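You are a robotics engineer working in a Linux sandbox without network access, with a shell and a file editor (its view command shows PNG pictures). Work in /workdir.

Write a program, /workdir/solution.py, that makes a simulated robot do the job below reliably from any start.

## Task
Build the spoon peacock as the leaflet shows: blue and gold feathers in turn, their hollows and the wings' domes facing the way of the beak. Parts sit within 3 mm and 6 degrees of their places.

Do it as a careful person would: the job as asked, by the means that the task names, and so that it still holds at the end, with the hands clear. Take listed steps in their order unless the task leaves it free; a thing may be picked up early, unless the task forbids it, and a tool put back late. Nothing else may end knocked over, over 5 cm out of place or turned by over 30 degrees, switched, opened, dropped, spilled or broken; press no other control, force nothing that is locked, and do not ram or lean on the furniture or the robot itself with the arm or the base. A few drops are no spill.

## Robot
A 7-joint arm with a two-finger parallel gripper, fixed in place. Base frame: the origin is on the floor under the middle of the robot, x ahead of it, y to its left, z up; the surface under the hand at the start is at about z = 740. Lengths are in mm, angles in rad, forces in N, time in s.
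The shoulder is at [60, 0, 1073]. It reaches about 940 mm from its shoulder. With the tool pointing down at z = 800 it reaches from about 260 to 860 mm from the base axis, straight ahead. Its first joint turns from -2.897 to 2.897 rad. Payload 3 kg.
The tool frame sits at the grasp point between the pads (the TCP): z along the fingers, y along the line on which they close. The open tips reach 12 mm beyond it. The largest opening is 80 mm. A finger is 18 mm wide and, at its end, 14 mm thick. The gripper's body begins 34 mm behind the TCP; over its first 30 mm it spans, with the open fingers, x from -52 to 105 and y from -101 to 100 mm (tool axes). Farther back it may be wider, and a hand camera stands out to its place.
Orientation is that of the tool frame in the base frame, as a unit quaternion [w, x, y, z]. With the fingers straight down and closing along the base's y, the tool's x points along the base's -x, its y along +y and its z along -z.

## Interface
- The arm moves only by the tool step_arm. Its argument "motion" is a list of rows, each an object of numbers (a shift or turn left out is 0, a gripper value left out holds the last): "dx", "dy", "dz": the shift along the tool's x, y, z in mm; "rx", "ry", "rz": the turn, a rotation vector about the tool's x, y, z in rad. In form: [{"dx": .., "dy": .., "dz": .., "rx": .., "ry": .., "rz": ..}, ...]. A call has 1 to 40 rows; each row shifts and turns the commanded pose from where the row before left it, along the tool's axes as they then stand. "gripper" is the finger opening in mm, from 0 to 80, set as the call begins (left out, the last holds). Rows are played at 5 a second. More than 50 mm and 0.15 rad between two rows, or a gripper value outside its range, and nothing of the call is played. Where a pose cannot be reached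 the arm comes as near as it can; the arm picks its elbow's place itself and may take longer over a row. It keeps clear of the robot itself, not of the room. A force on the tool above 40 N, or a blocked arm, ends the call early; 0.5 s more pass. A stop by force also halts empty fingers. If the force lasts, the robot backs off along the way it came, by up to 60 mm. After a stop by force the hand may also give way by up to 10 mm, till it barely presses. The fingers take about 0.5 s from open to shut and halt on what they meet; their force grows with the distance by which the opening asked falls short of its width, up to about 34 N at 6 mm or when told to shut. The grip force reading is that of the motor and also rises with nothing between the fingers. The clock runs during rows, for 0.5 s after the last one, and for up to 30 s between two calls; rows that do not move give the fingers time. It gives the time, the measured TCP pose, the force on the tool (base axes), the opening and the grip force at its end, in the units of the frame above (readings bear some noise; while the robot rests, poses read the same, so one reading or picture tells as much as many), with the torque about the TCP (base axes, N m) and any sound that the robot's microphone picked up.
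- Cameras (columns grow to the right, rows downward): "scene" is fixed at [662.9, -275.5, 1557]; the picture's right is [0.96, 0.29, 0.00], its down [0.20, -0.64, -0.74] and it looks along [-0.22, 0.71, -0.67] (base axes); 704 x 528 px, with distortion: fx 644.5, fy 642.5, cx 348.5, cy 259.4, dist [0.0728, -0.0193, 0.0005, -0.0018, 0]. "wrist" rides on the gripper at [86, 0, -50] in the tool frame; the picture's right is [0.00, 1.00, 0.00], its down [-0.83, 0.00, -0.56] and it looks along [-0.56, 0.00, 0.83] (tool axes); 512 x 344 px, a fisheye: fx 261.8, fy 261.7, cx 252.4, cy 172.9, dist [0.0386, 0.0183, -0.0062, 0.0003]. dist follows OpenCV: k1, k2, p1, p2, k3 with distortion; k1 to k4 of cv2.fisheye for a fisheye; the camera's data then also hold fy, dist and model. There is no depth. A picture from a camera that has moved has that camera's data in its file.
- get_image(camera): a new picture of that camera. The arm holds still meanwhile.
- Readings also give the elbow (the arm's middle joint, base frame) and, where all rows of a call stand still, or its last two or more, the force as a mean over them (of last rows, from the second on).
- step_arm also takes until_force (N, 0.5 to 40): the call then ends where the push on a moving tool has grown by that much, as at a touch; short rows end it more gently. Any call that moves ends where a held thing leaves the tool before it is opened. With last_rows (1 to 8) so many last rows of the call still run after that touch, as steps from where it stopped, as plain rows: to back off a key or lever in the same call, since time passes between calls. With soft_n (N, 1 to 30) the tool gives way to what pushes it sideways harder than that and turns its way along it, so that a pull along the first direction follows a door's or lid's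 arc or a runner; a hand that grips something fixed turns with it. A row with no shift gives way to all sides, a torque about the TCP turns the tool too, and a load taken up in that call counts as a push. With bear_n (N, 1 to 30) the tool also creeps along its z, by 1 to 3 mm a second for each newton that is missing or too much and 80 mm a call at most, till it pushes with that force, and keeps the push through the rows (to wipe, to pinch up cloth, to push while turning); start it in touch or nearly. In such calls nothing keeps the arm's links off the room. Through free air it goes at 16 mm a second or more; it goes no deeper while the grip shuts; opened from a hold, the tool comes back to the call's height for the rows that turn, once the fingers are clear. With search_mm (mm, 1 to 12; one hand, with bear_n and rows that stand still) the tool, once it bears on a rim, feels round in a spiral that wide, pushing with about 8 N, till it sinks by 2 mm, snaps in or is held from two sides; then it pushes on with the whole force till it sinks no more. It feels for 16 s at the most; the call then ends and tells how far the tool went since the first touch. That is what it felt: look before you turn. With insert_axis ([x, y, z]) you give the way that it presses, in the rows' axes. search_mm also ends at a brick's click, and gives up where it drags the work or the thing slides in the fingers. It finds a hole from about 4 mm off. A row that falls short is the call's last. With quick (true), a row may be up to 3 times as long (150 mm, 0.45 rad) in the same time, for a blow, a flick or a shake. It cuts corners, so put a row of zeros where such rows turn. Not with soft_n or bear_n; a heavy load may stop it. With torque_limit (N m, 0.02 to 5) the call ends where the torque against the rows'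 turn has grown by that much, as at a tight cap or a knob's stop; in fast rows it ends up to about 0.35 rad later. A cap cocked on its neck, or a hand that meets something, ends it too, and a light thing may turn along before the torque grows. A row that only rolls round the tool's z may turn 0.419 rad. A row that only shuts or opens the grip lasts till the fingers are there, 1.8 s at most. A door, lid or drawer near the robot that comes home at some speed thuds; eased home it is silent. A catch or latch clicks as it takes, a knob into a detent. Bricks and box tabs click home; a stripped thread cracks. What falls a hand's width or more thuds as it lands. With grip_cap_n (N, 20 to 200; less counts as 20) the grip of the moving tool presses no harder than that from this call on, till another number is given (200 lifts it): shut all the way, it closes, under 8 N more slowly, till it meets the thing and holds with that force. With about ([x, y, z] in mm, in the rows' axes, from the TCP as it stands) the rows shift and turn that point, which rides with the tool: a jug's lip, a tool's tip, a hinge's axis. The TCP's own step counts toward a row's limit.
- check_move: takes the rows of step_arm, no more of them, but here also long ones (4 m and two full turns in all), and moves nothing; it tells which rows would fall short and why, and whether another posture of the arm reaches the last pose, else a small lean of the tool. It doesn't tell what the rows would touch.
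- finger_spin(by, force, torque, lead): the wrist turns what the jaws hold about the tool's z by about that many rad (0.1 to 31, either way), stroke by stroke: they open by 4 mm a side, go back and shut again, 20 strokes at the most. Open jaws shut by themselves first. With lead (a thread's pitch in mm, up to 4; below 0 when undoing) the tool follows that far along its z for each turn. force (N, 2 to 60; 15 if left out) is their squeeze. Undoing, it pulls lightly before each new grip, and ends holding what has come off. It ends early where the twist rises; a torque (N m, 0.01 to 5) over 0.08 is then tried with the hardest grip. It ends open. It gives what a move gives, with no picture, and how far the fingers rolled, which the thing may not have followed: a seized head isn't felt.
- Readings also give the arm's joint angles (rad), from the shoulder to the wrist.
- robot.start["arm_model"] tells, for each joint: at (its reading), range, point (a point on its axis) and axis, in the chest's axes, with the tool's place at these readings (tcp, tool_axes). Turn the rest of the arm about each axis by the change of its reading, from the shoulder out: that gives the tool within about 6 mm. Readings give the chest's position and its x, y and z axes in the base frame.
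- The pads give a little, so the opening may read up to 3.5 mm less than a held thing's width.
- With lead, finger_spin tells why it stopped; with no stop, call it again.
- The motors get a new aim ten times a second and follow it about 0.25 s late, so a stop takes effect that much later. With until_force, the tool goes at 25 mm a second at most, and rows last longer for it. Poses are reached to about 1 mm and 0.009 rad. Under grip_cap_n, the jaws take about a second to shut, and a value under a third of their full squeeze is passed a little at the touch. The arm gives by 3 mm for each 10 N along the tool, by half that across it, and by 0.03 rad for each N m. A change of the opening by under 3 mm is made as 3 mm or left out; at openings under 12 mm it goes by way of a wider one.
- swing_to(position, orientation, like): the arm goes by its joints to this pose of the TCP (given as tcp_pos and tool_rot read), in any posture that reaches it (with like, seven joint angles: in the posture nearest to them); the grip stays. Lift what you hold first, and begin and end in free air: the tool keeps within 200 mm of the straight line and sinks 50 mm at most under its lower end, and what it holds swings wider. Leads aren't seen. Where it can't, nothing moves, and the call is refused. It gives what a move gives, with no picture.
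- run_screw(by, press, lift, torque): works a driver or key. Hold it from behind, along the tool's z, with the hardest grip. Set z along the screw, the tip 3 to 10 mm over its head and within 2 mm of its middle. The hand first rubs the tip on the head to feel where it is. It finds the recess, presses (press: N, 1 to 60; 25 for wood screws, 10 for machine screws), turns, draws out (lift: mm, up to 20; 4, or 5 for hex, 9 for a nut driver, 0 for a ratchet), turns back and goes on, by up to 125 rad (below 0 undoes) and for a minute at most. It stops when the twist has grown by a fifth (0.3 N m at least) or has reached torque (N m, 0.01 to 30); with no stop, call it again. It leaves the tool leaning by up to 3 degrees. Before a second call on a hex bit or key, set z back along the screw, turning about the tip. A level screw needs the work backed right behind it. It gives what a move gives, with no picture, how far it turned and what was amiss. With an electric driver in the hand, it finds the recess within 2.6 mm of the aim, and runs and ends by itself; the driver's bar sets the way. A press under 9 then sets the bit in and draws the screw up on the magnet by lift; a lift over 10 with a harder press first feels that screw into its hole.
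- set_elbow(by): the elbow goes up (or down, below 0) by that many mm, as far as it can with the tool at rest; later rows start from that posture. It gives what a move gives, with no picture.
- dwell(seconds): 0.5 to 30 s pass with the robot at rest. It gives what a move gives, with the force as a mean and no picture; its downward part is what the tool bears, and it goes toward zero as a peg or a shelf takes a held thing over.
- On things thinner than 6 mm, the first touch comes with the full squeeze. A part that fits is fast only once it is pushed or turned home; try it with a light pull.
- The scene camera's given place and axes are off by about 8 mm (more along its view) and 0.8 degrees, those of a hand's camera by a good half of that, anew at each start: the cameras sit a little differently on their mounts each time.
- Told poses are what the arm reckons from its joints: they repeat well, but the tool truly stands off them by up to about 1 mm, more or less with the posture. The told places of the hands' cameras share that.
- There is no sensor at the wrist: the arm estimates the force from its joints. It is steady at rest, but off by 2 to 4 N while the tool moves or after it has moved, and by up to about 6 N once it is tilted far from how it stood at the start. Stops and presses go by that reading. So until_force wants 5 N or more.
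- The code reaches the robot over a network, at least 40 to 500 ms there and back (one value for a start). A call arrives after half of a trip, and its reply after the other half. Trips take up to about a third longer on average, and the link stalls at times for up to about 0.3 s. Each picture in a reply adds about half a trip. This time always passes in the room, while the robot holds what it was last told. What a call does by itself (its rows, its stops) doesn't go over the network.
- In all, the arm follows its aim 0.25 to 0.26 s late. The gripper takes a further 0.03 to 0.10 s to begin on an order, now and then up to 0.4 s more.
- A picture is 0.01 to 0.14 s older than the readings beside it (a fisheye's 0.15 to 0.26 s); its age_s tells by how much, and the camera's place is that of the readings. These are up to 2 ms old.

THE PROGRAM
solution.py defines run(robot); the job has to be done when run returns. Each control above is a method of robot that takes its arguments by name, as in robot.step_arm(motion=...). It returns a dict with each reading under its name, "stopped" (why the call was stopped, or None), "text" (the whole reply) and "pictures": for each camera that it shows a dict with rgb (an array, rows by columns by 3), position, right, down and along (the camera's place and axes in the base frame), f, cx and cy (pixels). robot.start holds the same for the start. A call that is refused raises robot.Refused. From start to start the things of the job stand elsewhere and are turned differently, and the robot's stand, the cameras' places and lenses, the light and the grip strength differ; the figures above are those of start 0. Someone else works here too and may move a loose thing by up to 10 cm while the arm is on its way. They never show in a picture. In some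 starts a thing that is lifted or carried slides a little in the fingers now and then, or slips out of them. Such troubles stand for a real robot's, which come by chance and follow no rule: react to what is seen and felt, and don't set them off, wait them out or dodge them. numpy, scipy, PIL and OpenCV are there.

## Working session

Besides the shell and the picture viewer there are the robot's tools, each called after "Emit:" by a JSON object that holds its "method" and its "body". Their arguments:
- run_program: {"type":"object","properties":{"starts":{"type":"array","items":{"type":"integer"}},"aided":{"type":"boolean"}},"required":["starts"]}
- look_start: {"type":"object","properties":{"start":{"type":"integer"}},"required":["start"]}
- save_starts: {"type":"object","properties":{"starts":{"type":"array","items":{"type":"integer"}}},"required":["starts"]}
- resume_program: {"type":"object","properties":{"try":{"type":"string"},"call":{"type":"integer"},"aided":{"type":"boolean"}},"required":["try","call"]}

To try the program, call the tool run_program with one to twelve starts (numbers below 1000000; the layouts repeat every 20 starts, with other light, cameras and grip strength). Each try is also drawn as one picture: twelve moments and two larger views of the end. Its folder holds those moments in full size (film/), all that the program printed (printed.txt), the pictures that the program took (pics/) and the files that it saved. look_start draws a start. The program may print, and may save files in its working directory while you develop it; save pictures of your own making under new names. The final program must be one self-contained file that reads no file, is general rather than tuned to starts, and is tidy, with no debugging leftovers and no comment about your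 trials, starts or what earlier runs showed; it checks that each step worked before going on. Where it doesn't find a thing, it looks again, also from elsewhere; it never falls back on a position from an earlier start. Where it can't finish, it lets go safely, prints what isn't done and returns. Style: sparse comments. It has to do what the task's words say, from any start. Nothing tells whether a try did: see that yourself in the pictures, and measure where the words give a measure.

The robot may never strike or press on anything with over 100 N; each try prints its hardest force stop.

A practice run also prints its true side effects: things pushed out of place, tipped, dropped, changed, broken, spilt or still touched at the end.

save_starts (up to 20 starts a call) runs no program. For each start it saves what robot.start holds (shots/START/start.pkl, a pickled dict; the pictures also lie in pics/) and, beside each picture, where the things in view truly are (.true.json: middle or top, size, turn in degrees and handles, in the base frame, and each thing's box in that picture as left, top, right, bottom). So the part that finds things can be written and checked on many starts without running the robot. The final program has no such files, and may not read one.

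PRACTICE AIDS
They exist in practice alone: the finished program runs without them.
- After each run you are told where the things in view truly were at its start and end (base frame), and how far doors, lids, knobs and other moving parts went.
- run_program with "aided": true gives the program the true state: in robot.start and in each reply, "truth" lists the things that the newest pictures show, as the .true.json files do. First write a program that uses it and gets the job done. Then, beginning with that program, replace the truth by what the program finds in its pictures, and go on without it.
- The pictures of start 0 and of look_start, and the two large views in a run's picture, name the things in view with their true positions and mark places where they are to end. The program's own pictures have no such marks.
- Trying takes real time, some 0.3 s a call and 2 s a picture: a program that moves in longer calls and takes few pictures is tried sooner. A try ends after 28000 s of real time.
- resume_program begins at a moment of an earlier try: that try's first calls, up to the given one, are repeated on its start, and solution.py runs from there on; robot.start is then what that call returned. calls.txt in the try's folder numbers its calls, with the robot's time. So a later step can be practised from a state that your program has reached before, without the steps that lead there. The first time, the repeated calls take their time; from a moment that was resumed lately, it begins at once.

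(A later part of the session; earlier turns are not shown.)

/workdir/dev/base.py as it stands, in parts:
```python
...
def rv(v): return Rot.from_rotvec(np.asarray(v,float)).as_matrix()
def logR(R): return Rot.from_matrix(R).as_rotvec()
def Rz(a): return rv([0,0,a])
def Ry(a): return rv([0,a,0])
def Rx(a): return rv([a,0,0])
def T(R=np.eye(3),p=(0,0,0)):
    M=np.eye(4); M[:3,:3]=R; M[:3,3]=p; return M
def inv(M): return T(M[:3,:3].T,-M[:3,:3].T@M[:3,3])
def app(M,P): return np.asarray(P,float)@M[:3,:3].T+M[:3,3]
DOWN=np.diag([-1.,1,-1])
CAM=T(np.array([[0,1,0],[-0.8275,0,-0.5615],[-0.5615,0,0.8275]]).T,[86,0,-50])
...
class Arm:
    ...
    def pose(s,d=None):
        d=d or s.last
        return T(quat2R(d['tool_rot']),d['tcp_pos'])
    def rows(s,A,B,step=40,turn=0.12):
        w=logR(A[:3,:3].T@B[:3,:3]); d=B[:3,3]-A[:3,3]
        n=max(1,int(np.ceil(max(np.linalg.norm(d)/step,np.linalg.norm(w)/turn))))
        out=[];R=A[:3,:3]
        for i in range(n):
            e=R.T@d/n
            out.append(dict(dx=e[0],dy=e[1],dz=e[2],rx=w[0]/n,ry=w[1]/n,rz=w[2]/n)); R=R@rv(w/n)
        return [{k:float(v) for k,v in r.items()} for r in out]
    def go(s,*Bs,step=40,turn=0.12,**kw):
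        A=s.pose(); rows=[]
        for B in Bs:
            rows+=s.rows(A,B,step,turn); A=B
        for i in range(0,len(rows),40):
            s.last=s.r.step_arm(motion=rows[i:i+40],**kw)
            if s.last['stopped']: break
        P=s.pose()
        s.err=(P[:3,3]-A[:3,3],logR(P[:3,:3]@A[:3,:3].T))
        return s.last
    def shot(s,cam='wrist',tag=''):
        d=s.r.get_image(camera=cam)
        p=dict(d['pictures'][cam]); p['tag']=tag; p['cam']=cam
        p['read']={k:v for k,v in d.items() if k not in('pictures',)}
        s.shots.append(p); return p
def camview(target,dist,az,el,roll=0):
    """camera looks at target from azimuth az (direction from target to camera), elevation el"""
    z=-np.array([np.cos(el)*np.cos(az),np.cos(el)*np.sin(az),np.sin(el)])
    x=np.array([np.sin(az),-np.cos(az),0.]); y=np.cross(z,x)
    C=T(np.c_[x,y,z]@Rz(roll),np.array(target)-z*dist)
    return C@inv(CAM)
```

```bash
cd /workdir; ls -R runs/003_start3; cat runs/003_start3/calls.txt; python3 - <<'E'
import re
t=open('/workdir/runs/003_start3/printed.txt').read()
t=re.sub(r"\[\{'name'.*?\]\}\]",'[TRUTH]',t)
print(t[:6000])
E
```

```text
runs/003_start3:
calls.txt
film
film.png
pics
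printed.txt
shots.pkl
solution.py

runs/003_start3/film:
00_0s.png
01_0s.png
02_0s.png
03_5s.png
04_5s.png
05_5s.png
06_5s.png
07_5s.png
08_5s.png
09_7s.png
10_7s.png
11_7s.png

runs/003_start3/pics:
000_scene.json
000_scene.png
000_wrist.json
000_wrist.png
003_wrist.json
003_wrist.png
004_scene.json
004_scene.png
1 0.8 s step_arm
2 4.1 s step_arm
3 4.3 s get_image
4 4.7 s get_image
5 5.0 s check_move
6 5.2 s check_move
7 6.4 s dwell
/workdir/runs/003_start3 True 3.13.15 (main, Aug  5 2026, 12:25:43) [GCC 15.3.0] 2
['Refused', 'start']
[TRUTH]
0.41439342498779297 time: 0.8
tcp_pos: [478.2, -158.1, 1082.7]
tool_rot: [0.0, 0.0, 1.0, 0.0]
force: [-0.7, -1.7, -0.7]
moment: [0.25, -0.2, 0.06]
opening: 80.0
grasp_force: 0.0
joint angles: [0.009, -0.332, -0.346, 2.374, -0.126, 1.082, -0.262]
elbow: [30.9, -28.0, 1396.9]
joints allow a turn about the tool's z of: [2.443, -4.014]
chest position: [0.0, 0.1, 1073.1]
chest axes: [[1.0, 0.0, 0.0], [0.0, 1.0, 0.0], [0.0, 0.0, 1.0]] [] (array([-0.3,  0.2,  0.3]), array([0., 0., 0.]))
1.398197889328003 time: 4.1
tcp_pos: [500.0, 300.1, 1049.8]
tool_rot: [0.0, -0.297, 0.955, -0.002]
force: [-0.8, -2.1, 0.5]
moment: [0.23, -0.1, 0.08]
opening: 80.0
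grasp_force: 0.0
joint angles: [0.433, -0.023, 0.166, 2.154, 0.0, 1.011, -0.003]
elbow: [121.0, 43.0, 1391.2]
joints allow a turn about the tool's z of: [1.92, -3.491]
chest position: [0.1, 0.1, 1073.1]
chest axes: [[1.0, 0.0001, 0.0], [-0.0001, 1.0, 0.0], [0.0, 0.0, 1.0]] (array([ 0. ,  0.1, -0.2]), array([-0.0038209 , -0.00118194,  0.00302592]))
0.8395383358001709 {'stopped': None, 'text': 'taken', 'taken': '', 'truth': [TRUTH]}
0.759484052658081
{'stopped': None, 'text': 'every row is in reach', 'every row is in reach': '', 'truth': [TRUTH], 'pictures': {}}
{'stopped': None, 'text': 'would fall short: row 1 (row 1: the arm is stretched; short by 445.0 mm and 0.0 rad; no clear posture reaches the last pose from here)', 'would fall short': 'row 1 (row 1: the arm is stretched; short by 445.0 mm and 0.0 rad; no clear posture reaches the last pose from here)', 'truth': [TRUTH], 'pictures': {}}
time: 6.4
tcp_pos: [500.2, 299.6, 1049.9]
tool_rot: [0.001, -0.296, 0.955, -0.001]
force: [-0.9, -2.0, 0.8]
mean force: [-1.1, -1.92, 0.79]
moment: [0.2, -0.1, 0.09]
opening: 80.0
grasp_force: 0.0
joint angles: [0.433, -0.024, 0.166, 2.155, 0.002, 1.009, -0.003]
elbow: [121.0, 43.0, 1391.2]
chest position: [0.0, 0.1, 1073.1]
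chest axes: [[1.0, 0.0, 0.0], [0.0, 1.0, 0.0], [0.0, 0.0, 1.0]]
```

View /workdir/runs/003_start3/film.png

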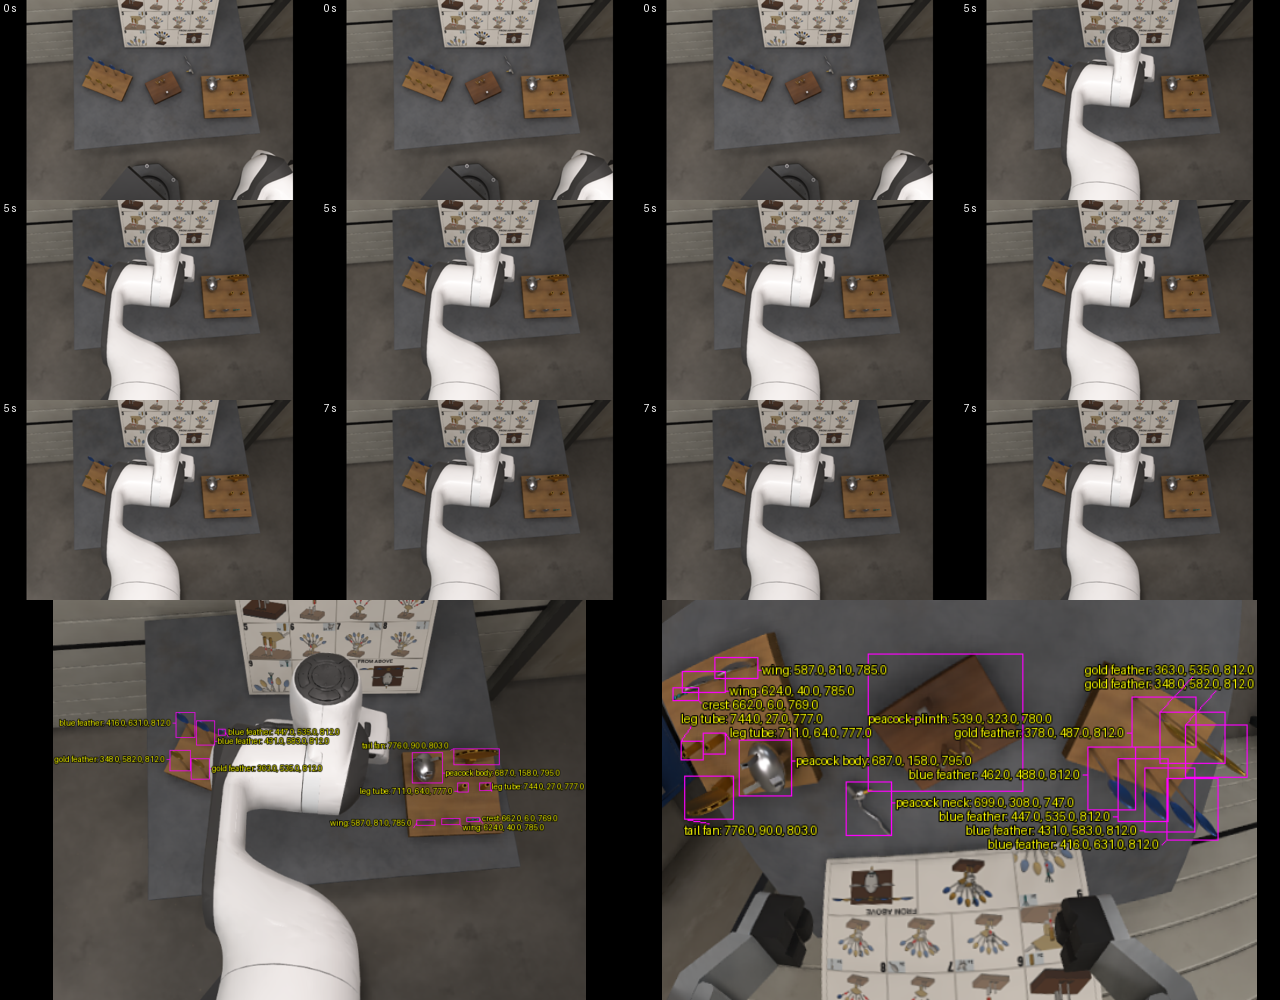

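```bash
cd /workdir; cat >> dev/base.py <<'E'

def campose(p): return T(np.c_[p['right'],p['down'],p['along']],p['position'])
def rays(p,uv):
    uv=np.asarray(uv,float).reshape(-1,1,2); K=np.array([[p['f'],0,p['cx']],[0,p['fy'],p['cy']],[0,0,1]])
    if p['model']=='fisheye': n=cv2.fisheye.undistortPoints(uv,K,np.array(p['dist'],float))
    else: n=cv2.undistortPoints(uv,K,np.array(p['dist'],float))
    n=n.reshape(-1,2); return np.c_[n,np.ones(len(n))]
def onplane(p,uv,z,C=None):
    C=campose(p) if C is None else C
    d=rays(p,uv)@C[:3,:3].T
    return C[:3,3]+d*((z-C[2,3])/d[:,2])[:,None]
def proj(p,P,C=None):
    C=campose(p) if C is None else C
    X=(np.asarray(P,float)-C[:3,3])@C[:3,:3]; k=p['dist']
    if p['model']=='fisheye':
        r=np.hypot(X[...,0],X[...,1])+1e-9; th=np.arctan2(r,X[...,2]); t2=th*th
        s=th*(1+t2*(k[0]+t2*(k[1]+t2*(k[2]+t2*k[3]))))/r
        x,y=X[...,0]*s,X[...,1]*s
    else:
        a,b=X[...,0]/X[...,2],X[...,1]/X[...,2]; r2=a*a+b*b; s=1+r2*(k[0]+r2*(k[1]+r2*k[4]))
        x=a*s+2*k[2]*a*b+k[3]*(r2+2*a*a); y=b*s+k[2]*(r2+2*b*b)+2*k[3]*a*b
    return np.stack([p['f']*x+p['cx'],p['fy']*y+p['cy']],-1)
E
cat > /tmp/t.py <<'E'
import sys; sys.path.insert(0,'/workdir/dev')
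from base import *
d=pickle.load(open('/workdir/shots/18/start.pkl','rb')); p=d['pictures']['scene']
B=onplane(p,[(220,173),(418,158)],745); print(B,np.linalg.norm(B[0]-B[1]))
for z in (950,1000,1020,1050):
    Q=onplane(p,[(192,32),(419,15)],z); print(z,Q,np.linalg.norm(Q[0]-Q[1]),np.linalg.norm(Q[0]-B[0]))
print(onplane(p,[(153,82),(527,55),(594,352),(152,392)],740))
d=pickle.load(open('/workdir/shots/12/start.pkl','rb')); p=d['pictures']['scene']
print(onplane(p,[(323,101),(560,100),(58,226),(532,375)],745))
E
python3 /tmp/t.py
```

```text
[[704.85786563 326.26822956 745.        ]
 [705.42255067 -89.70210032 745.        ]] 415.97071316188874
950 [[897.66664928 339.69534073 950.        ]
 [902.24193681 -96.61544039 950.        ]] 436.3347693974981 281.7454779904576
1000 [[ 855.10753178  329.80818746 1000.        ]
 [ 859.4750217   -86.6864986  1000.        ]] 416.5175848486065 295.9940767627295
1020 [[ 838.08388477  325.85332615 1020.        ]
 [ 842.36825566  -82.71492188 1020.        ]] 408.5907110290497 305.5721589432416
1050 [[ 812.54841427  319.92103419 1050.        ]
 [ 816.7081066   -76.75755681 1050.        ]] 396.7004002997147 323.51590556703803
[[ 947.15745498  467.50254927  740.        ]
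 [ 948.71806564 -365.30259281  740.        ]
 [ 261.91134368 -368.04328385  740.        ]
 [ 257.66096868  459.04194671  740.        ]]
[[ 653.0231269   -81.75420776  745.        ]
 [ 776.96065271 -491.65187012  745.        ]
 [ 295.82357139  280.73575947  745.        ]
 [ 284.08029333 -555.22057564  745.        ]]
```

```bash
cd /workdir; cat > solution.py <<'E'
import sys; sys.path.insert(0,'/workdir/dev')
from base import *
def run(robot):
    a=Arm(robot)
    for v in (0.8,0.5,0.2):
        for y in ((270,170,66,-38) if v!=0.5 else (-38,66,170,270)):
            t=np.array([705+150*v,y,745+257*v])
            r=a.go(camview(t,150,np.pi,np.radians(32 if v>0.3 else 40)))
            print(a.err,r['stopped'],r['joint angles'])
            a.shot()
    pickle.dump(a.shots,open('shots.pkl','wb'))
E
```

```text
(no output)
```

Emit:
{"method": "run_program", "body": {"starts": [18]}}

```text
start 18: the program ran to its end; ended at 17 s after 24 calls; force stops 0; side effects: none; picture: runs/004_start18/film.png
truly, at the start (base frame, mm): peacock plinth middle [492.0, 111.0, 780.0], turned -2.0 degrees; tail fan middle [661.0, -192.0, 803.0], turned -87.0 degrees; blue feather middle [474.0, 371.0, 812.0], turned -93.0 degrees; gold feather middle [393.0, 351.0, 812.0], turned -93.0 degrees; blue feather middle [471.0, 322.0, 812.0], turned -93.0 degrees; gold feather middle [390.0, 301.0, 812.0], turned -93.0 degrees; blue feather middle [468.0, 272.0, 812.0], turned -93.0 degrees; gold feather middle [387.0, 251.0, 812.0], turned -93.0 degrees; blue feather middle [465.0, 222.0, 812.0], turned -93.0 degrees; leg tube middle [595.0, -171.0, 777.0], turned -87.0 degrees; leg tube middle [598.0, -221.0, 777.0], turned -87.0 degrees; peacock body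 middle [635.0, -84.0, 795.0], turned -87.0 degrees; wing middle [509.0, -81.0, 785.0], turned -87.0 degrees; wing middle [512.0, -136.0, 785.0], turned -87.0 degrees; peacock neck middle [398.0, -241.0, 747.0], turned 133.0 degrees; crest middle [520.0, -186.0, 769.0], turned -87.0 degrees
truly, at the end (base frame, mm): peacock plinth middle [492.0, 111.0, 780.0], turned -2.0 degrees; tail fan middle [661.0, -192.0, 803.0], turned -87.0 degrees; blue feather middle [474.0, 371.0, 812.0], turned -93.0 degrees; gold feather middle [393.0, 351.0, 812.0], turned -93.0 degrees; blue feather middle [471.0, 322.0, 812.0], turned -93.0 degrees; gold feather middle [390.0, 301.0, 812.0], turned -93.0 degrees; blue feather middle [468.0, 272.0, 812.0], turned -93.0 degrees; gold feather middle [387.0, 251.0, 812.0], turned -93.0 degrees; blue feather middle [465.0, 222.0, 812.0], turned -93.0 degrees; leg tube middle [595.0, -171.0, 777.0], turned -87.0 degrees; peacock body middle [635.0, -84.0, 795.0], turned -87.0 degrees; peacock neck middle [398.0, -241.0, 747.0], turned 133.0 degrees; leaflet middle [810.0, 121.0, 873.0], turned -90.0 degrees; parts block middle [589.0, -151.0, 765.0], turned -87.0 degrees
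(array([0.03360883, 0.2       , 0.48439881]), array([ 0.00278244,  0.00327675, -0.00349981])) None [0.335, 0.609, 0.047, 1.449, -0.264, 0.714, 0.538]
(array([ 0.43360883, -0.5       , -0.31560119]), array([-0.00278402, -0.00104968,  0.00350179])) None [0.19, 0.508, 0.052, 1.625, -0.211, 0.614, 0.377]
(array([0.13360883, 0.8       , 0.58439881]), array([-0.00123974, -0.00104968,  0.00587255])) None [0.03, 0.452, 0.072, 1.717, -0.126, 0.56, 0.175]
(array([-1.36639117,  0.        , -0.41560119]), array([ 0.00669904, -0.00104968, -0.00267529])) None [-0.14, 0.443, 0.096, 1.737, -0.019, 0.548, -0.044]
(array([ 0.53360883,  0.        , -0.51560119]), array([-0.0054593 , -0.00104968, -0.00319726])) None [-0.134, 0.442, 0.08, 1.963, -0.037, 0.321, -0.035]
(array([0.43360883, 0.1       , 0.58439881]), array([-0.00700355, -0.00104968, -0.005568  ])) None [0.093, 0.445, 0.0, 1.95, -0.138, 0.335, 0.218]
(array([-1.06639117, -0.4       ,  0.28439881]), array([ 0.00350179, -0.00104968,  0.00278402])) None [0.281, 0.487, -0.044, 1.874, -0.206, 0.38, 0.422]
(array([-0.66639117,  0.5       ,  0.58439881]), array([0.00154403, 0.00719253, 0.0023704 ])) None [0.442, 0.576, -0.066, 1.712, -0.248, 0.487, 0.588]
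(array([ 0.42233942, -0.6       , -0.19208827]), array([ 0.00594281, -0.00646529,  0.00082681])) None [0.415, 0.641, -0.023, 1.772, -0.199, 0.475, 0.565]
(array([-0.27766058,  0.6       ,  0.30791173]), array([-0.00225556,  0.0017333 ,  0.00170459])) None [0.26, 0.56, -0.005, 1.916, -0.169, 0.407, 0.4]
(array([1.02233942, 0.3       , 0.70791173]), array([-0.00225556,  0.0017333 ,  0.00170459])) None [0.068, 0.517, 0.03, 1.995, -0.117, 0.358, 0.192]
(array([-0.67766058, -0.1       , -0.79208827]), array([0.00368467, 0.0017333 , 0.00253104])) None [-0.147, 0.513, 0.086, 2.012, -0.047, 0.346, -0.038]
```

```bash
cd /workdir; cat > /tmp/t.py <<'E'
import sys; sys.path.insert(0,'/workdir/dev')
from base import *
S=pickle.load(open('/workdir/runs/004_start18/shots.pkl','rb'))
tiles={}
for p in S:
    C=campose(p)
    # virtual pinhole upright
    u,v=np.meshgrid(np.linspace(-0.5,0.5,520),np.linspace(-0.42,0.42,437))
    P=app(C,np.stack([-u,-v,np.ones_like(u)],-1)*100)
    m=proj(p,P).astype(np.float32)
    tiles[len(tiles)]=cv2.remap(p['rgb'][...,::-1],m[...,0],m[...,1],cv2.INTER_CUBIC)
o=[0,1,2,3,7,6,5,4,8,9,10,11]
t=[tiles[i] for i in o]
cv2.imwrite('v/a.png',np.vstack([np.hstack(t[0:3]),np.hstack(t[3:6])]))
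cv2.imwrite('v/b.png',np.vstack([np.hstack(t[6:9]),np.hstack(t[9:12])]))
E
python3 /tmp/t.py
```

```text
(no output)
```

View /workdir/v/a.png

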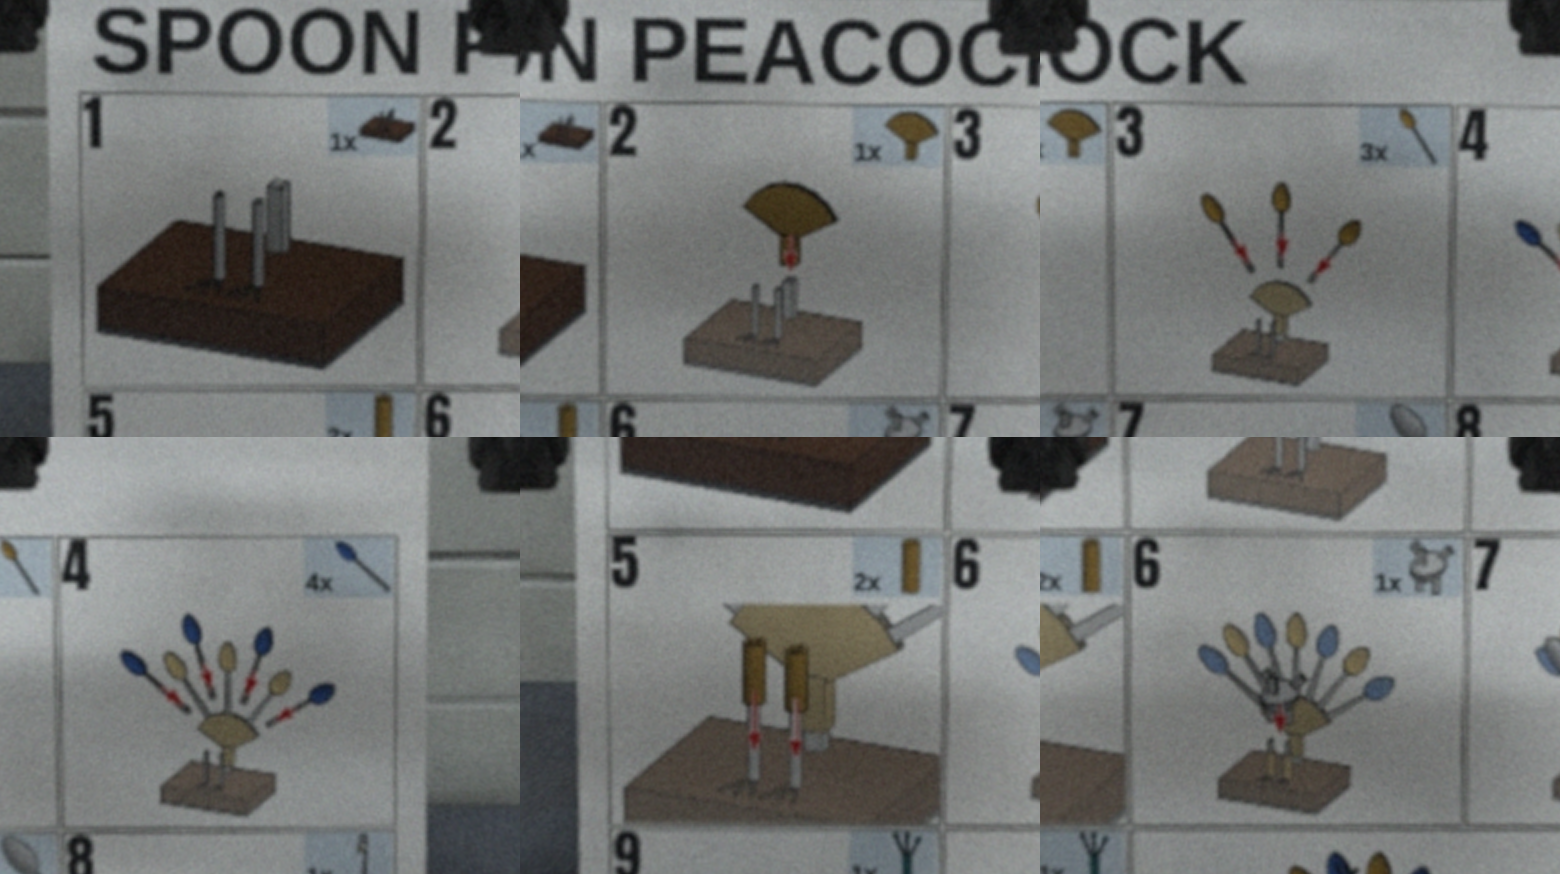

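View /workdir/v/b.png

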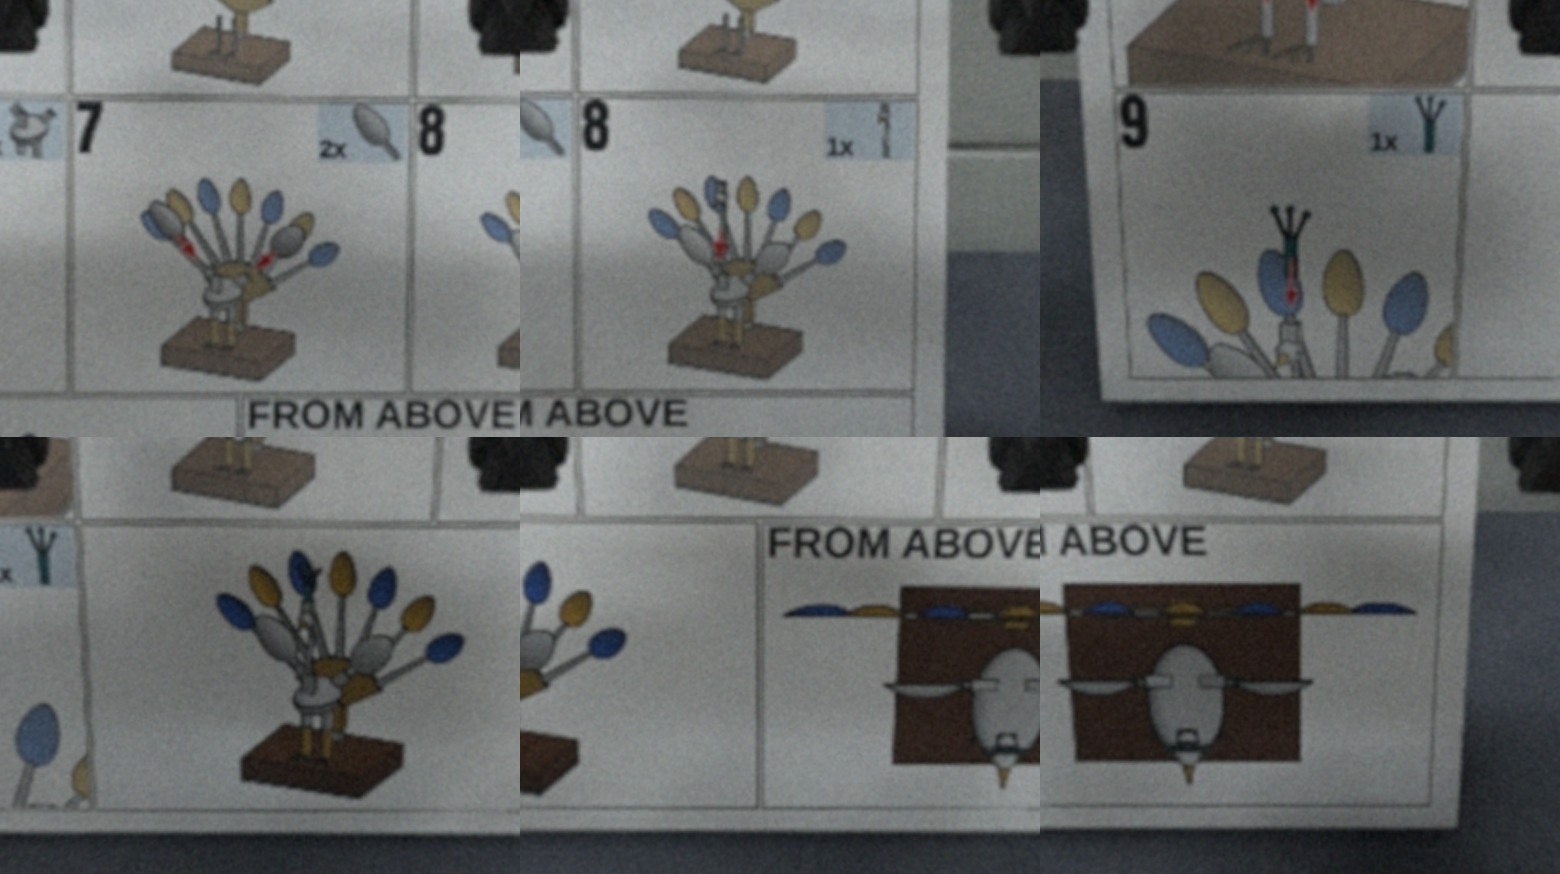

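```bash
cd /workdir; cat > /tmp/t.py <<'E'
import sys; sys.path.insert(0,'/workdir/dev')
from base import *
ims=[]
for i in range(20):
    im=pickle.load(open(f'/workdir/shots/{i}/start.pkl','rb'))['pictures']['wrist']['rgb']
    g=im.astype(np.float32).mean(2)
    h=g-cv2.GaussianBlur(g,(0,0),1.5)
    gr=np.hypot(cv2.Sobel(g,-1,1,0),cv2.Sobel(g,-1,0,1))/8
    print(i,'noise',round(float(np.median(abs(h))*1.48),2),'mean',im.mean((0,1)).round(),'sharp',np.percentile(gr,99.8).round(1))
    t=cv2.resize(im[...,::-1],(384,258),interpolation=cv2.INTER_AREA); cv2.putText(t,str(i),(5,20),0,0.7,(0,255,255),2); ims.append(t)
cv2.imwrite('v/a.png',np.vstack([np.hstack(ims[k:k+4]) for k in range(0,20,4)]))
E
python3 /tmp/t.py
```

```text
0 noise 1.7 mean [91. 93. 96.] sharp 75.8
1 noise 1.88 mean [94. 92. 86.] sharp 53.7
2 noise 1.99 mean [104.  94.  83.] sharp 46.7
3 noise 1.76 mean [73. 71. 68.] sharp 45.2
4 noise 2.54 mean [95. 88. 86.] sharp 46.1
5 noise 1.65 mean [106.  99.  97.] sharp 61.5
6 noise 2.33 mean [123. 115. 105.] sharp 62.2
7 noise 1.76 mean [85. 82. 82.] sharp 43.6
8 noise 1.39 mean [88. 84. 80.] sharp 53.7
9 noise 0.93 mean [104.  91.  85.] sharp 53.2
10 noise 2.66 mean [99. 90. 85.] sharp 65.1
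11 noise 1.15 mean [100.  89.  82.] sharp 69.8
12 noise 1.24 mean [82. 80. 78.] sharp 47.1
13 noise 1.21 mean [101.  93.  87.] sharp 44.6
14 noise 1.54 mean [84. 88. 91.] sharp 58.3
15 noise 2.0 mean [99. 89. 87.] sharp 55.2
16 noise 1.82 mean [86. 81. 74.] sharp 51.0
17 noise 2.6 mean [96. 90. 87.] sharp 55.3
18 noise 2.61 mean [101. 100.  97.] sharp 48.0
19 noise 1.51 mean [102. 100.  96.] sharp 43.5
```

View /workdir/v/a.png

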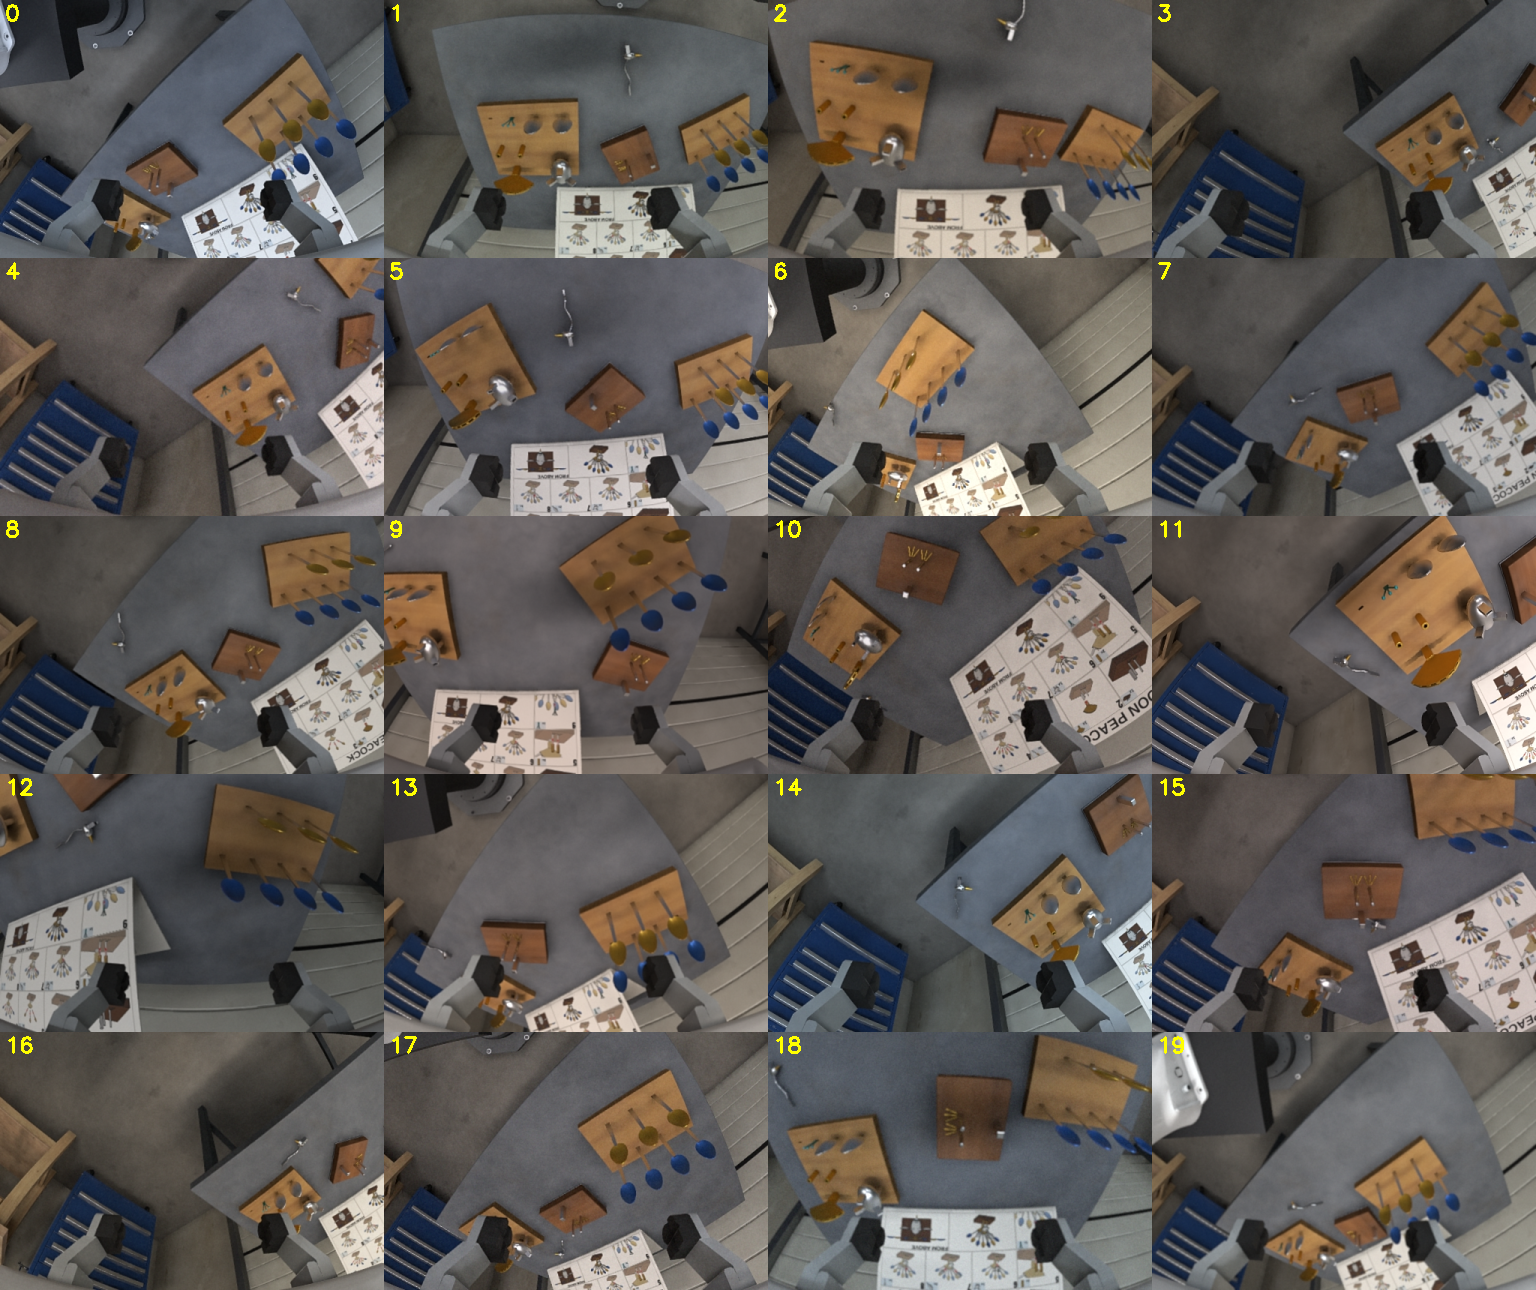

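```bash
cd /workdir; cat > /tmp/t.py <<'E'
import sys; sys.path.insert(0,'/workdir/dev')
from base import *
import json
d=pickle.load(open('/workdir/shots/11/start.pkl','rb')); p=d['pictures']['scene']
print(onplane(p,[(250,130),(150,308)],745))
for x in json.load(open('shots/11/pics/000_scene.true.json'))['things']: print(x['name'],x['centre'],x['yaw'])
E
python3 /tmp/t.py
cat > solution.py <<'E'
import sys; sys.path.insert(0,'/workdir/dev')
from base import *
np.set_printoptions(precision=3,suppress=True,linewidth=200)
def run(robot):
    a=Arm(robot)
    cmd=a.pose()
    def rep(tag,r):
        P=a.pose(r); print(tag,'t',r['time'],P[:3,3]-cmd[:3,3],logR(P[:3,:3]@cmd[:3,:3].T),r['force'],r['moment'])
    def mv(B,**kw):
        nonlocal cmd
        r=robot.step_arm(motion=a.rows(cmd,B),**kw); cmd=B; return r
    rng=np.random.default_rng(0)
    P0=T(DOWN@Rz(-0.6),[480,200,1000])
    for i in range(8):
        B=P0@T(rv(rng.normal(size=3)*0.2),rng.normal(size=3)*30)
        rep('big',mv(B))
        if i<3:
            rep(' dwell',robot.dwell(seconds=1))
            rep(' zero',robot.step_arm(motion=[{}]))
            rep(' zero5',robot.step_arm(motion=[{}]*5))
    for i in range(10): rep('small x',mv(T(cmd[:3,:3],cmd[:3,3]+[0.3,0,0])))
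    for i in range(10): rep('small -x',mv(T(cmd[:3,:3],cmd[:3,3]-[0.3,0,0])))
    for i in range(8): rep('small ry',mv(cmd@T(Ry(0.003))))
    for i in range(8): rep('small rx',mv(cmd@T(Rx(0.003))))
    for i in range(6): rep('down',mv(cmd@T(p=[0,0,5])))
    for i in range(3): rep('down uf',mv(cmd@T(p=[0,0,5]),until_force=6))
E
```

```text
[[750.7145208  301.84397888 745.        ]
 [509.99577954 646.82042746 745.        ]]
peacock plinth [484.0, 347.0, 780.0] -139.0
tail fan [635.0, 140.0, 803.0] -45.0
blue feather [337.0, 624.0, 812.0] -67.0
gold feather [273.0, 570.0, 812.0] -67.0
blue feather [356.0, 578.0, 812.0] -67.0
gold feather [293.0, 524.0, 812.0] -67.0
blue feather [376.0, 532.0, 812.0] -67.0
gold feather [312.0, 478.0, 812.0] -67.0
blue feather [396.0, 486.0, 812.0] -67.0
leg tube [571.0, 112.0, 777.0] -45.0
leg tube [606.0, 76.0, 777.0] -45.0
peacock body [543.0, 204.0, 795.0] -45.0
wing [447.0, 123.0, 785.0] -45.0
wing [486.0, 84.0, 785.0] -45.0
peacock neck [682.0, 23.0, 747.0] 177.0
crest [524.0, 51.0, 769.0] -45.0
```

Emit:
{"method": "run_program", "body": {"starts": [11]}}

```text
start 11: the program ran to its end; ended at 73 s after 62 calls; force stops 0; side effects: none; picture: runs/005_start11/film.png
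truly, at the start (base frame, mm): peacock plinth middle [484.0, 347.0, 780.0], turned -139.0 degrees; tail fan middle [635.0, 140.0, 803.0], turned -45.0 degrees; blue feather middle [337.0, 624.0, 812.0], turned -67.0 degrees; gold feather middle [273.0, 570.0, 812.0], turned -67.0 degrees; blue feather middle [356.0, 578.0, 812.0], turned -67.0 degrees; gold feather middle [293.0, 524.0, 812.0], turned -67.0 degrees; blue feather middle [376.0, 532.0, 812.0], turned -67.0 degrees; gold feather middle [312.0, 478.0, 812.0], turned -67.0 degrees; blue feather middle [396.0, 486.0, 812.0], turned -67.0 degrees; leg tube middle [571.0, 112.0, 777.0], turned -45.0 degrees; leg tube middle [606.0, 76.0, 777.0], turned -45.0 degrees; peacock body middle [543.0, 204.0, 795.0], turned -45.0 degrees; wing middle [447.0, 123.0, 785.0], turned -45.0 degrees; wing middle [486.0, 84.0, 785.0], turned -45.0 degrees; peacock neck middle [682.0, 23.0, 747.0], turned 177.0 degrees; crest middle [524.0, 51.0, 769.0], turned -45.0 degrees
truly, at the end (base frame, mm): peacock plinth middle [484.0, 347.0, 780.0], turned -139.0 degrees; tail fan middle [635.0, 140.0, 803.0], turned -45.0 degrees; blue feather middle [337.0, 624.0, 812.0], turned -67.0 degrees; gold feather middle [273.0, 570.0, 812.0], turned -67.0 degrees; blue feather middle [356.0, 578.0, 812.0], turned -67.0 degrees; gold feather middle [293.0, 524.0, 812.0], turned -67.0 degrees; blue feather middle [376.0, 532.0, 812.0], turned -67.0 degrees; gold feather middle [312.0, 478.0, 812.0], turned -67.0 degrees; blue feather middle [396.0, 486.0, 812.0], turned -67.0 degrees; leg tube middle [571.0, 112.0, 777.0], turned -45.0 degrees; leg tube middle [606.0, 76.0, 777.0], turned -45.0 degrees; peacock body middle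 [543.0, 204.0, 795.0], turned -45.0 degrees; wing middle [447.0, 123.0, 785.0], turned -45.0 degrees; wing middle [486.0, 84.0, 785.0], turned -45.0 degrees; peacock neck middle [682.0, 23.0, 747.0], turned 177.0 degrees; crest middle [524.0, 51.0, 769.0], turned -45.0 degrees
mall -x t 47.9 [-0.075  0.282  0.208] [ 0.    -0.001  0.003] [0.8, 0.3, 0.6] [0.07, 0.11, 0.11]
small ry t 48.9 [0.025 0.182 0.208] [ 0.001 -0.001  0.003] [0.8, 0.4, 0.5] [0.08, 0.11, 0.11]
small ry t 49.8 [0.025 0.182 0.208] [ 0.003 -0.004  0.004] [0.8, 0.4, 0.6] [0.07, 0.12, 0.11]
small ry t 50.7 [-0.575 -0.418 -0.192] [-0.003 -0.002  0.005] [0.6, 0.6, 0.3] [0.03, 0.13, 0.04]
small ry t 51.7 [-0.475 -0.418 -0.092] [-0.001 -0.005  0.006] [0.7, 0.6, 0.3] [0.03, 0.14, 0.04]
small ry t 52.6 [-0.275 -0.518 -0.092] [ 0.006 -0.    -0.002] [0.6, 0.2, 0.4] [0.11, 0.09, 0.01]
small ry t 53.6 [ 0.025 -0.118  0.108] [-0.002  0.003  0.001] [0.4, 0.2, 0.6] [0.05, 0.02, -0.04]
small ry t 54.6 [ 0.025 -0.218 -0.092] [-0.  0. -0.] [0.3, 0.1, 0.6] [0.06, 0.02, -0.04]
small ry t 55.5 [ 0.025 -0.218  0.008] [ 0.001 -0.002  0.   ] [0.4, 0.1, 0.6] [0.05, 0.02, -0.03]
small rx t 56.5 [ 0.025 -0.218  0.008] [ 0.004 -0.001 -0.   ] [0.4, 0.1, 0.6] [0.05, 0.02, -0.03]
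small rx t 57.6 [-0.175 -0.118  0.008] [-0.004 -0.002  0.   ] [0.4, 0.6, 0.3] [0.05, -0.02, -0.04]
small rx t 58.6 [-0.175  0.082 -0.092] [ 0.003  0.001 -0.002] [0.5, 0.2, 0.4] [0.06, -0.01, -0.04]
small rx t 59.5 [-0.175  0.082 -0.092] [ 0.003  0.002 -0.003] [0.5, 0.2, 0.4] [0.04, 0.0, -0.05]
small rx t 60.5 [-0.175  0.082 -0.092] [ 0.006  0.003 -0.003] [0.5, 0.2, 0.4] [0.04, -0.01, -0.05]
small rx t 61.5 [-0.175 -0.118  0.008] [-0.001  0.002 -0.003] [0.5, 0.5, 0.3] [-0.02, 0.02, -0.02]
small rx t 62.4 [-0.175 -0.118  0.008] [ 0.002  0.003 -0.004] [0.5, 0.5, 0.3] [-0.03, 0.01, -0.02]
small rx t 63.4 [-0.175 -0.118  0.008] [ 0.004  0.005 -0.004] [0.5, 0.6, 0.3] [-0.03, 0.03, -0.02]
down t 64.5 [ 0.293 -0.033 -0.685] [ 0.004  0.005 -0.004] [0.1, 0.8, 0.9] [-0.15, -0.05, 0.01]
down t 65.5 [-0.139 -0.547 -0.178] [ 0.004  0.005 -0.004] [1.0, 1.4, 1.6] [-0.13, 0.12, 0.07]
down t 66.7 [-0.271 -0.262 -0.271] [-0.003 -0.     0.004] [1.0, 1.3, 0.2] [0.08, 0.08, 0.0]
down t 67.6 [ 0.197  0.024 -0.463] [-0.001  0.     0.001] [1.0, 1.4, 0.8] [-0.06, 0.13, 0.12]
down t 68.6 [-0.035 -0.591  0.144] [-0.001  0.     0.001] [1.7, 1.3, 0.7] [-0.16, 0.17, 0.02]
down t 69.6 [-0.067 -0.205  0.051] [-0.001  0.002  0.001] [1.5, 0.9, 0.2] [-0.12, 0.09, 0.04]
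down uf t 70.6 [ 0.101 -0.02  -0.642] [-0.001  0.002  0.001] [1.7, 0.8, 0.7] [-0.11, 0.11, 0.15]
down uf t 71.6 [-0.031 -0.034 -0.434] [-0.001  0.002  0.001] [1.1, 0.7, 1.1] [0.02, 0.19, 0.23]
down uf t 72.6 [-0.263  0.251 -0.027] [-0.001  0.     0.001] [0.1, 0.5, 1.0] [0.0, 0.06, 0.17]
```

```bash
cd /workdir; head -37 runs/005_start11/printed.txt
```

```text
big t 2.4 [ 0.423 -1.36   0.048] [-0.001 -0.002 -0.003] [0.3, 0.5, -1.0] [-0.07, 0.03, 0.01]
 dwell t 4.2 [ 0.423 -1.46   0.148] [-0.001 -0.002 -0.003] [0.3, 0.4, -1.0] [-0.06, 0.04, 0.02]
 zero t 5.9 [0.223 0.14  0.048] [-0.001 -0.002 -0.003] [0.7, 0.4, -0.5] [-0.05, 0.08, -0.06]
 zero5 t 7.6 [0.223 0.14  0.048] [-0.001 -0.002 -0.003] [0.7, 0.4, -0.5] [-0.06, 0.08, -0.06]
big t 9.2 [ 0.41  -0.003 -0.06 ] [-0.003  0.001 -0.002] [1.0, -0.3, -0.6] [-0.13, 0.11, -0.15]
 dwell t 11.0 [ 0.41  -0.003 -0.26 ] [-0.    -0.    -0.004] [0.9, -0.3, -0.5] [-0.11, 0.09, -0.14]
 zero t 12.0 [ 0.41  -0.003 -0.26 ] [-0.    -0.    -0.004] [0.9, -0.3, -0.5] [-0.1, 0.09, -0.14]
 zero5 t 13.8 [ 0.41  -0.003 -0.26 ] [-0.    -0.    -0.004] [0.8, -0.3, -0.5] [-0.1, 0.09, -0.13]
big t 15.9 [0.55  0.572 0.111] [ 0.004  0.002 -0.002] [-0.6, 0.7, -0.8] [-0.1, 0.03, -0.12]
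 dwell t 17.7 [0.45  0.472 0.111] [ 0.001  0.003 -0.002] [-0.6, 0.7, -0.8] [-0.12, 0.01, -0.12]
 zero t 18.6 [0.45  0.472 0.011] [ 0.001  0.003 -0.002] [-0.5, 0.7, -0.8] [-0.11, 0.03, -0.12]
 zero5 t 20.4 [0.45  0.472 0.011] [ 0.001  0.003 -0.002] [-0.6, 0.7, -0.8] [-0.12, 0.02, -0.12]
big t 22.4 [ 0.666 -0.583  0.345] [-0.002  0.001 -0.002] [2.6, 2.4, 1.3] [-0.14, 0.26, -0.12]
big t 23.8 [-0.276  1.22   0.006] [-0.003  0.003  0.003] [0.3, 0.1, -0.4] [0.02, -0.03, -0.12]
big t 25.3 [-0.072  0.147  0.061] [ 0.003 -0.004  0.006] [0.3, 0.8, -0.5] [-0.1, 0.08, -0.14]
big t 26.5 [-0.35  -0.328 -0.382] [-0.002 -0.001  0.004] [-0.2, 1.3, 0.6] [-0.31, 0.07, 0.12]
big t 28.2 [-0.675  0.282 -0.392] [-0.004 -0.     0.003] [0.9, 1.3, -0.4] [-0.13, 0.08, 0.08]
small x t 29.1 [-0.575  0.282 -0.292] [-0.002  0.001  0.005] [0.6, 1.2, -0.2] [-0.21, -0.02, 0.13]
small x t 30.1 [-0.175  0.082  0.208] [ 0.001 -0.001  0.005] [0.6, 1.4, -0.3] [-0.24, -0.01, 0.12]
small x t 31.1 [-0.075 -0.318  0.108] [-0.     0.001  0.003] [0.4, 1.3, -0.3] [-0.24, 0.0, 0.13]
small x t 32.0 [ 0.125  0.482 -0.392] [-0.     0.001  0.003] [0.3, 0.8, -0.5] [-0.12, -0.11, 0.09]
small x t 33.0 [-0.075  0.482 -0.292] [-0.     0.001  0.003] [0.4, 0.8, -0.5] [-0.12, -0.1, 0.09]
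small x t 34.0 [ 0.425 -0.318  0.308] [-0.     0.001  0.003] [0.0, 0.7, -0.5] [-0.14, -0.09, 0.12]
small x t 34.9 [ 0.025 -0.318  0.308] [-0.     0.001  0.003] [0.0, 0.7, -0.5] [-0.14, -0.1, 0.12]
small x t 35.9 [-0.275 -0.318  0.308] [-0.     0.001  0.003] [0.0, 0.6, -0.5] [-0.13, -0.09, 0.12]
small x t 36.8 [ 0.225 -0.618  0.008] [-0.     0.001  0.003] [0.0, 0.5, -0.3] [-0.19, -0.09, 0.09]
small x t 37.8 [0.625 0.382 0.208] [-0.     0.001  0.003] [0.0, 0.2, -0.2] [-0.19, -0.08, 0.07]
small -x t 38.7 [0.925 0.282 0.208] [-0.     0.001  0.003] [0.0, 0.3, -0.2] [-0.18, -0.07, 0.08]
small -x t 39.8 [1.225 0.382 0.208] [-0.     0.001  0.003] [0.0, 0.3, -0.2] [-0.17, -0.07, 0.08]
small -x t 41.0 [-0.075 -0.018  0.208] [ 0.002 -0.     0.003] [0.6, 0.2, 0.1] [-0.02, 0.02, 0.08]
small -x t 42.0 [ 0.225 -0.118  0.108] [-0.     0.001  0.003] [0.5, 0.3, 0.1] [-0.02, 0.02, 0.08]
small -x t 42.9 [ 0.525 -0.118  0.208] [-0.     0.001  0.003] [0.6, 0.2, 0.1] [-0.01, 0.02, 0.09]
small -x t 44.0 [-0.075  0.382 -0.092] [ 0.    -0.001  0.003] [0.9, 0.2, 0.2] [0.02, 0.08, 0.08]
small -x t 45.0 [ 0.225  0.282 -0.092] [-0.     0.001  0.003] [0.9, 0.2, 0.2] [0.02, 0.08, 0.08]
small -x t 46.0 [ 0.425 -0.318 -0.092] [ 0.002 -0.     0.003] [0.9, 0.7, 0.3] [0.04, 0.14, 0.09]
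small -x t 47.0 [ 0.525 -0.218 -0.192] [-0.     0.001  0.003] [0.8, 0.7, 0.3] [0.07, 0.15, 0.1]
small -x t 47.9 [-0.075  0.282  0.208] [ 0.    -0.001  0.003] [0.8, 0.3, 0.6] [0.07, 0.11, 0.11]
```

```bash
cd /workdir; python3 - <<'E'
s=open('dev/base.py').read()
s=s.replace("A=s.pose(); rows=[]","A=s.cmd; rows=[]").replace("        P=s.pose()\n        s.err","        P=s.pose(); s.cmd=P if s.last['stopped'] else A\n        s.err")
s=s.replace("p['read']={k:v for k,v in d.items() if k not in('pictures',)}","p['read']={k:v for k,v in s.last.items() if k not in('pictures',)}; p['truth']=d.get('truth')")
s+='''
def yawpose(p,az,tilt=0):
    """tool at p; the camera lies toward azimuth az; tilt>0 raises the camera"""
    return T(Rz(az-np.pi)@DOWN@Ry(tilt),p)
'''
open('dev/base.py','w').write(s)
E
cat > solution.py <<'E'
import sys; sys.path.insert(0,'/workdir/dev')
from base import *
np.set_printoptions(precision=3,suppress=True,linewidth=200)
D=np.radians
def run(robot):
    a=Arm(robot)
    def view(tag,t,dist,az,el,zmin,up=0):
        for k in range(40):
            B=camview(t,dist,D(az),D(el))
            if up:
                C=B@CAM@T(Rx(-D(up))); B=C@inv(CAM)
            if B[2,3]>=zmin: break
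            dist+=5
        A=a.cmd; n=int(np.ceil(np.linalg.norm(logR(A[:3,:3].T@B[:3,:3]))/0.12))
        r=a.go(B)
        if np.linalg.norm(a.err[0])>3 or r['stopped']: print('!!',tag,az,el,a.err,r['stopped'],r['joint angles'])
        robot.step_arm(motion=[{}])
        a.shot(tag=f'{tag} {az} {el} {dist}')
    def hop(t,az):
        P=a.cmd.copy(); P[2,3]=960
        a.go(P)
        m=yawpose([t[0],t[1],960],D(225))
        a.go(m,yawpose([t[0],t[1],960],D(az)))
    for tag,t,zmin in (('body',[543,204,805],865),('fan',[635,140,820],870),('tubes',[588,94,785],868),('wing',[467,103,800],850),('crest',[535,40,775],850),('plinth',[484,347,790],845),('neck',[682,23,747],790)):
        hop(t,135)
        if tag=='neck':
            for az in (135,180,225): view(tag,t,110,az,56,zmin)
            for az in (225,180): view(tag,t,130,az,88,zmin)
            continue
        for az in (135,180,225,270,315):
            view(tag,t,110,az,56,zmin)
        view(tag,t,120,315,80,zmin)
        view(tag,t,120,270,88,zmin)
        view(tag,t,120,225,88,zmin)
        view(tag,t,120,225,72,zmin)
        view(tag,t,130,225,40,zmin,up=12)
        view(tag,t,130,190,40,zmin,up=12)
        view(tag,t,130,260,40,zmin,up=12)
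    t=[312,478,850]
    hop(t,203)
    for az in (160,203,248,293): view('feather',t,110,az,56,905)
    view('feather',t,130,248,88,905)
    view('feather',t,130,203,88,905)
    view('feather',t,130,203,35,905,up=12)
    pickle.dump(a.shots,open('shots.pkl','wb'))
E
```

```text
(no output)
```

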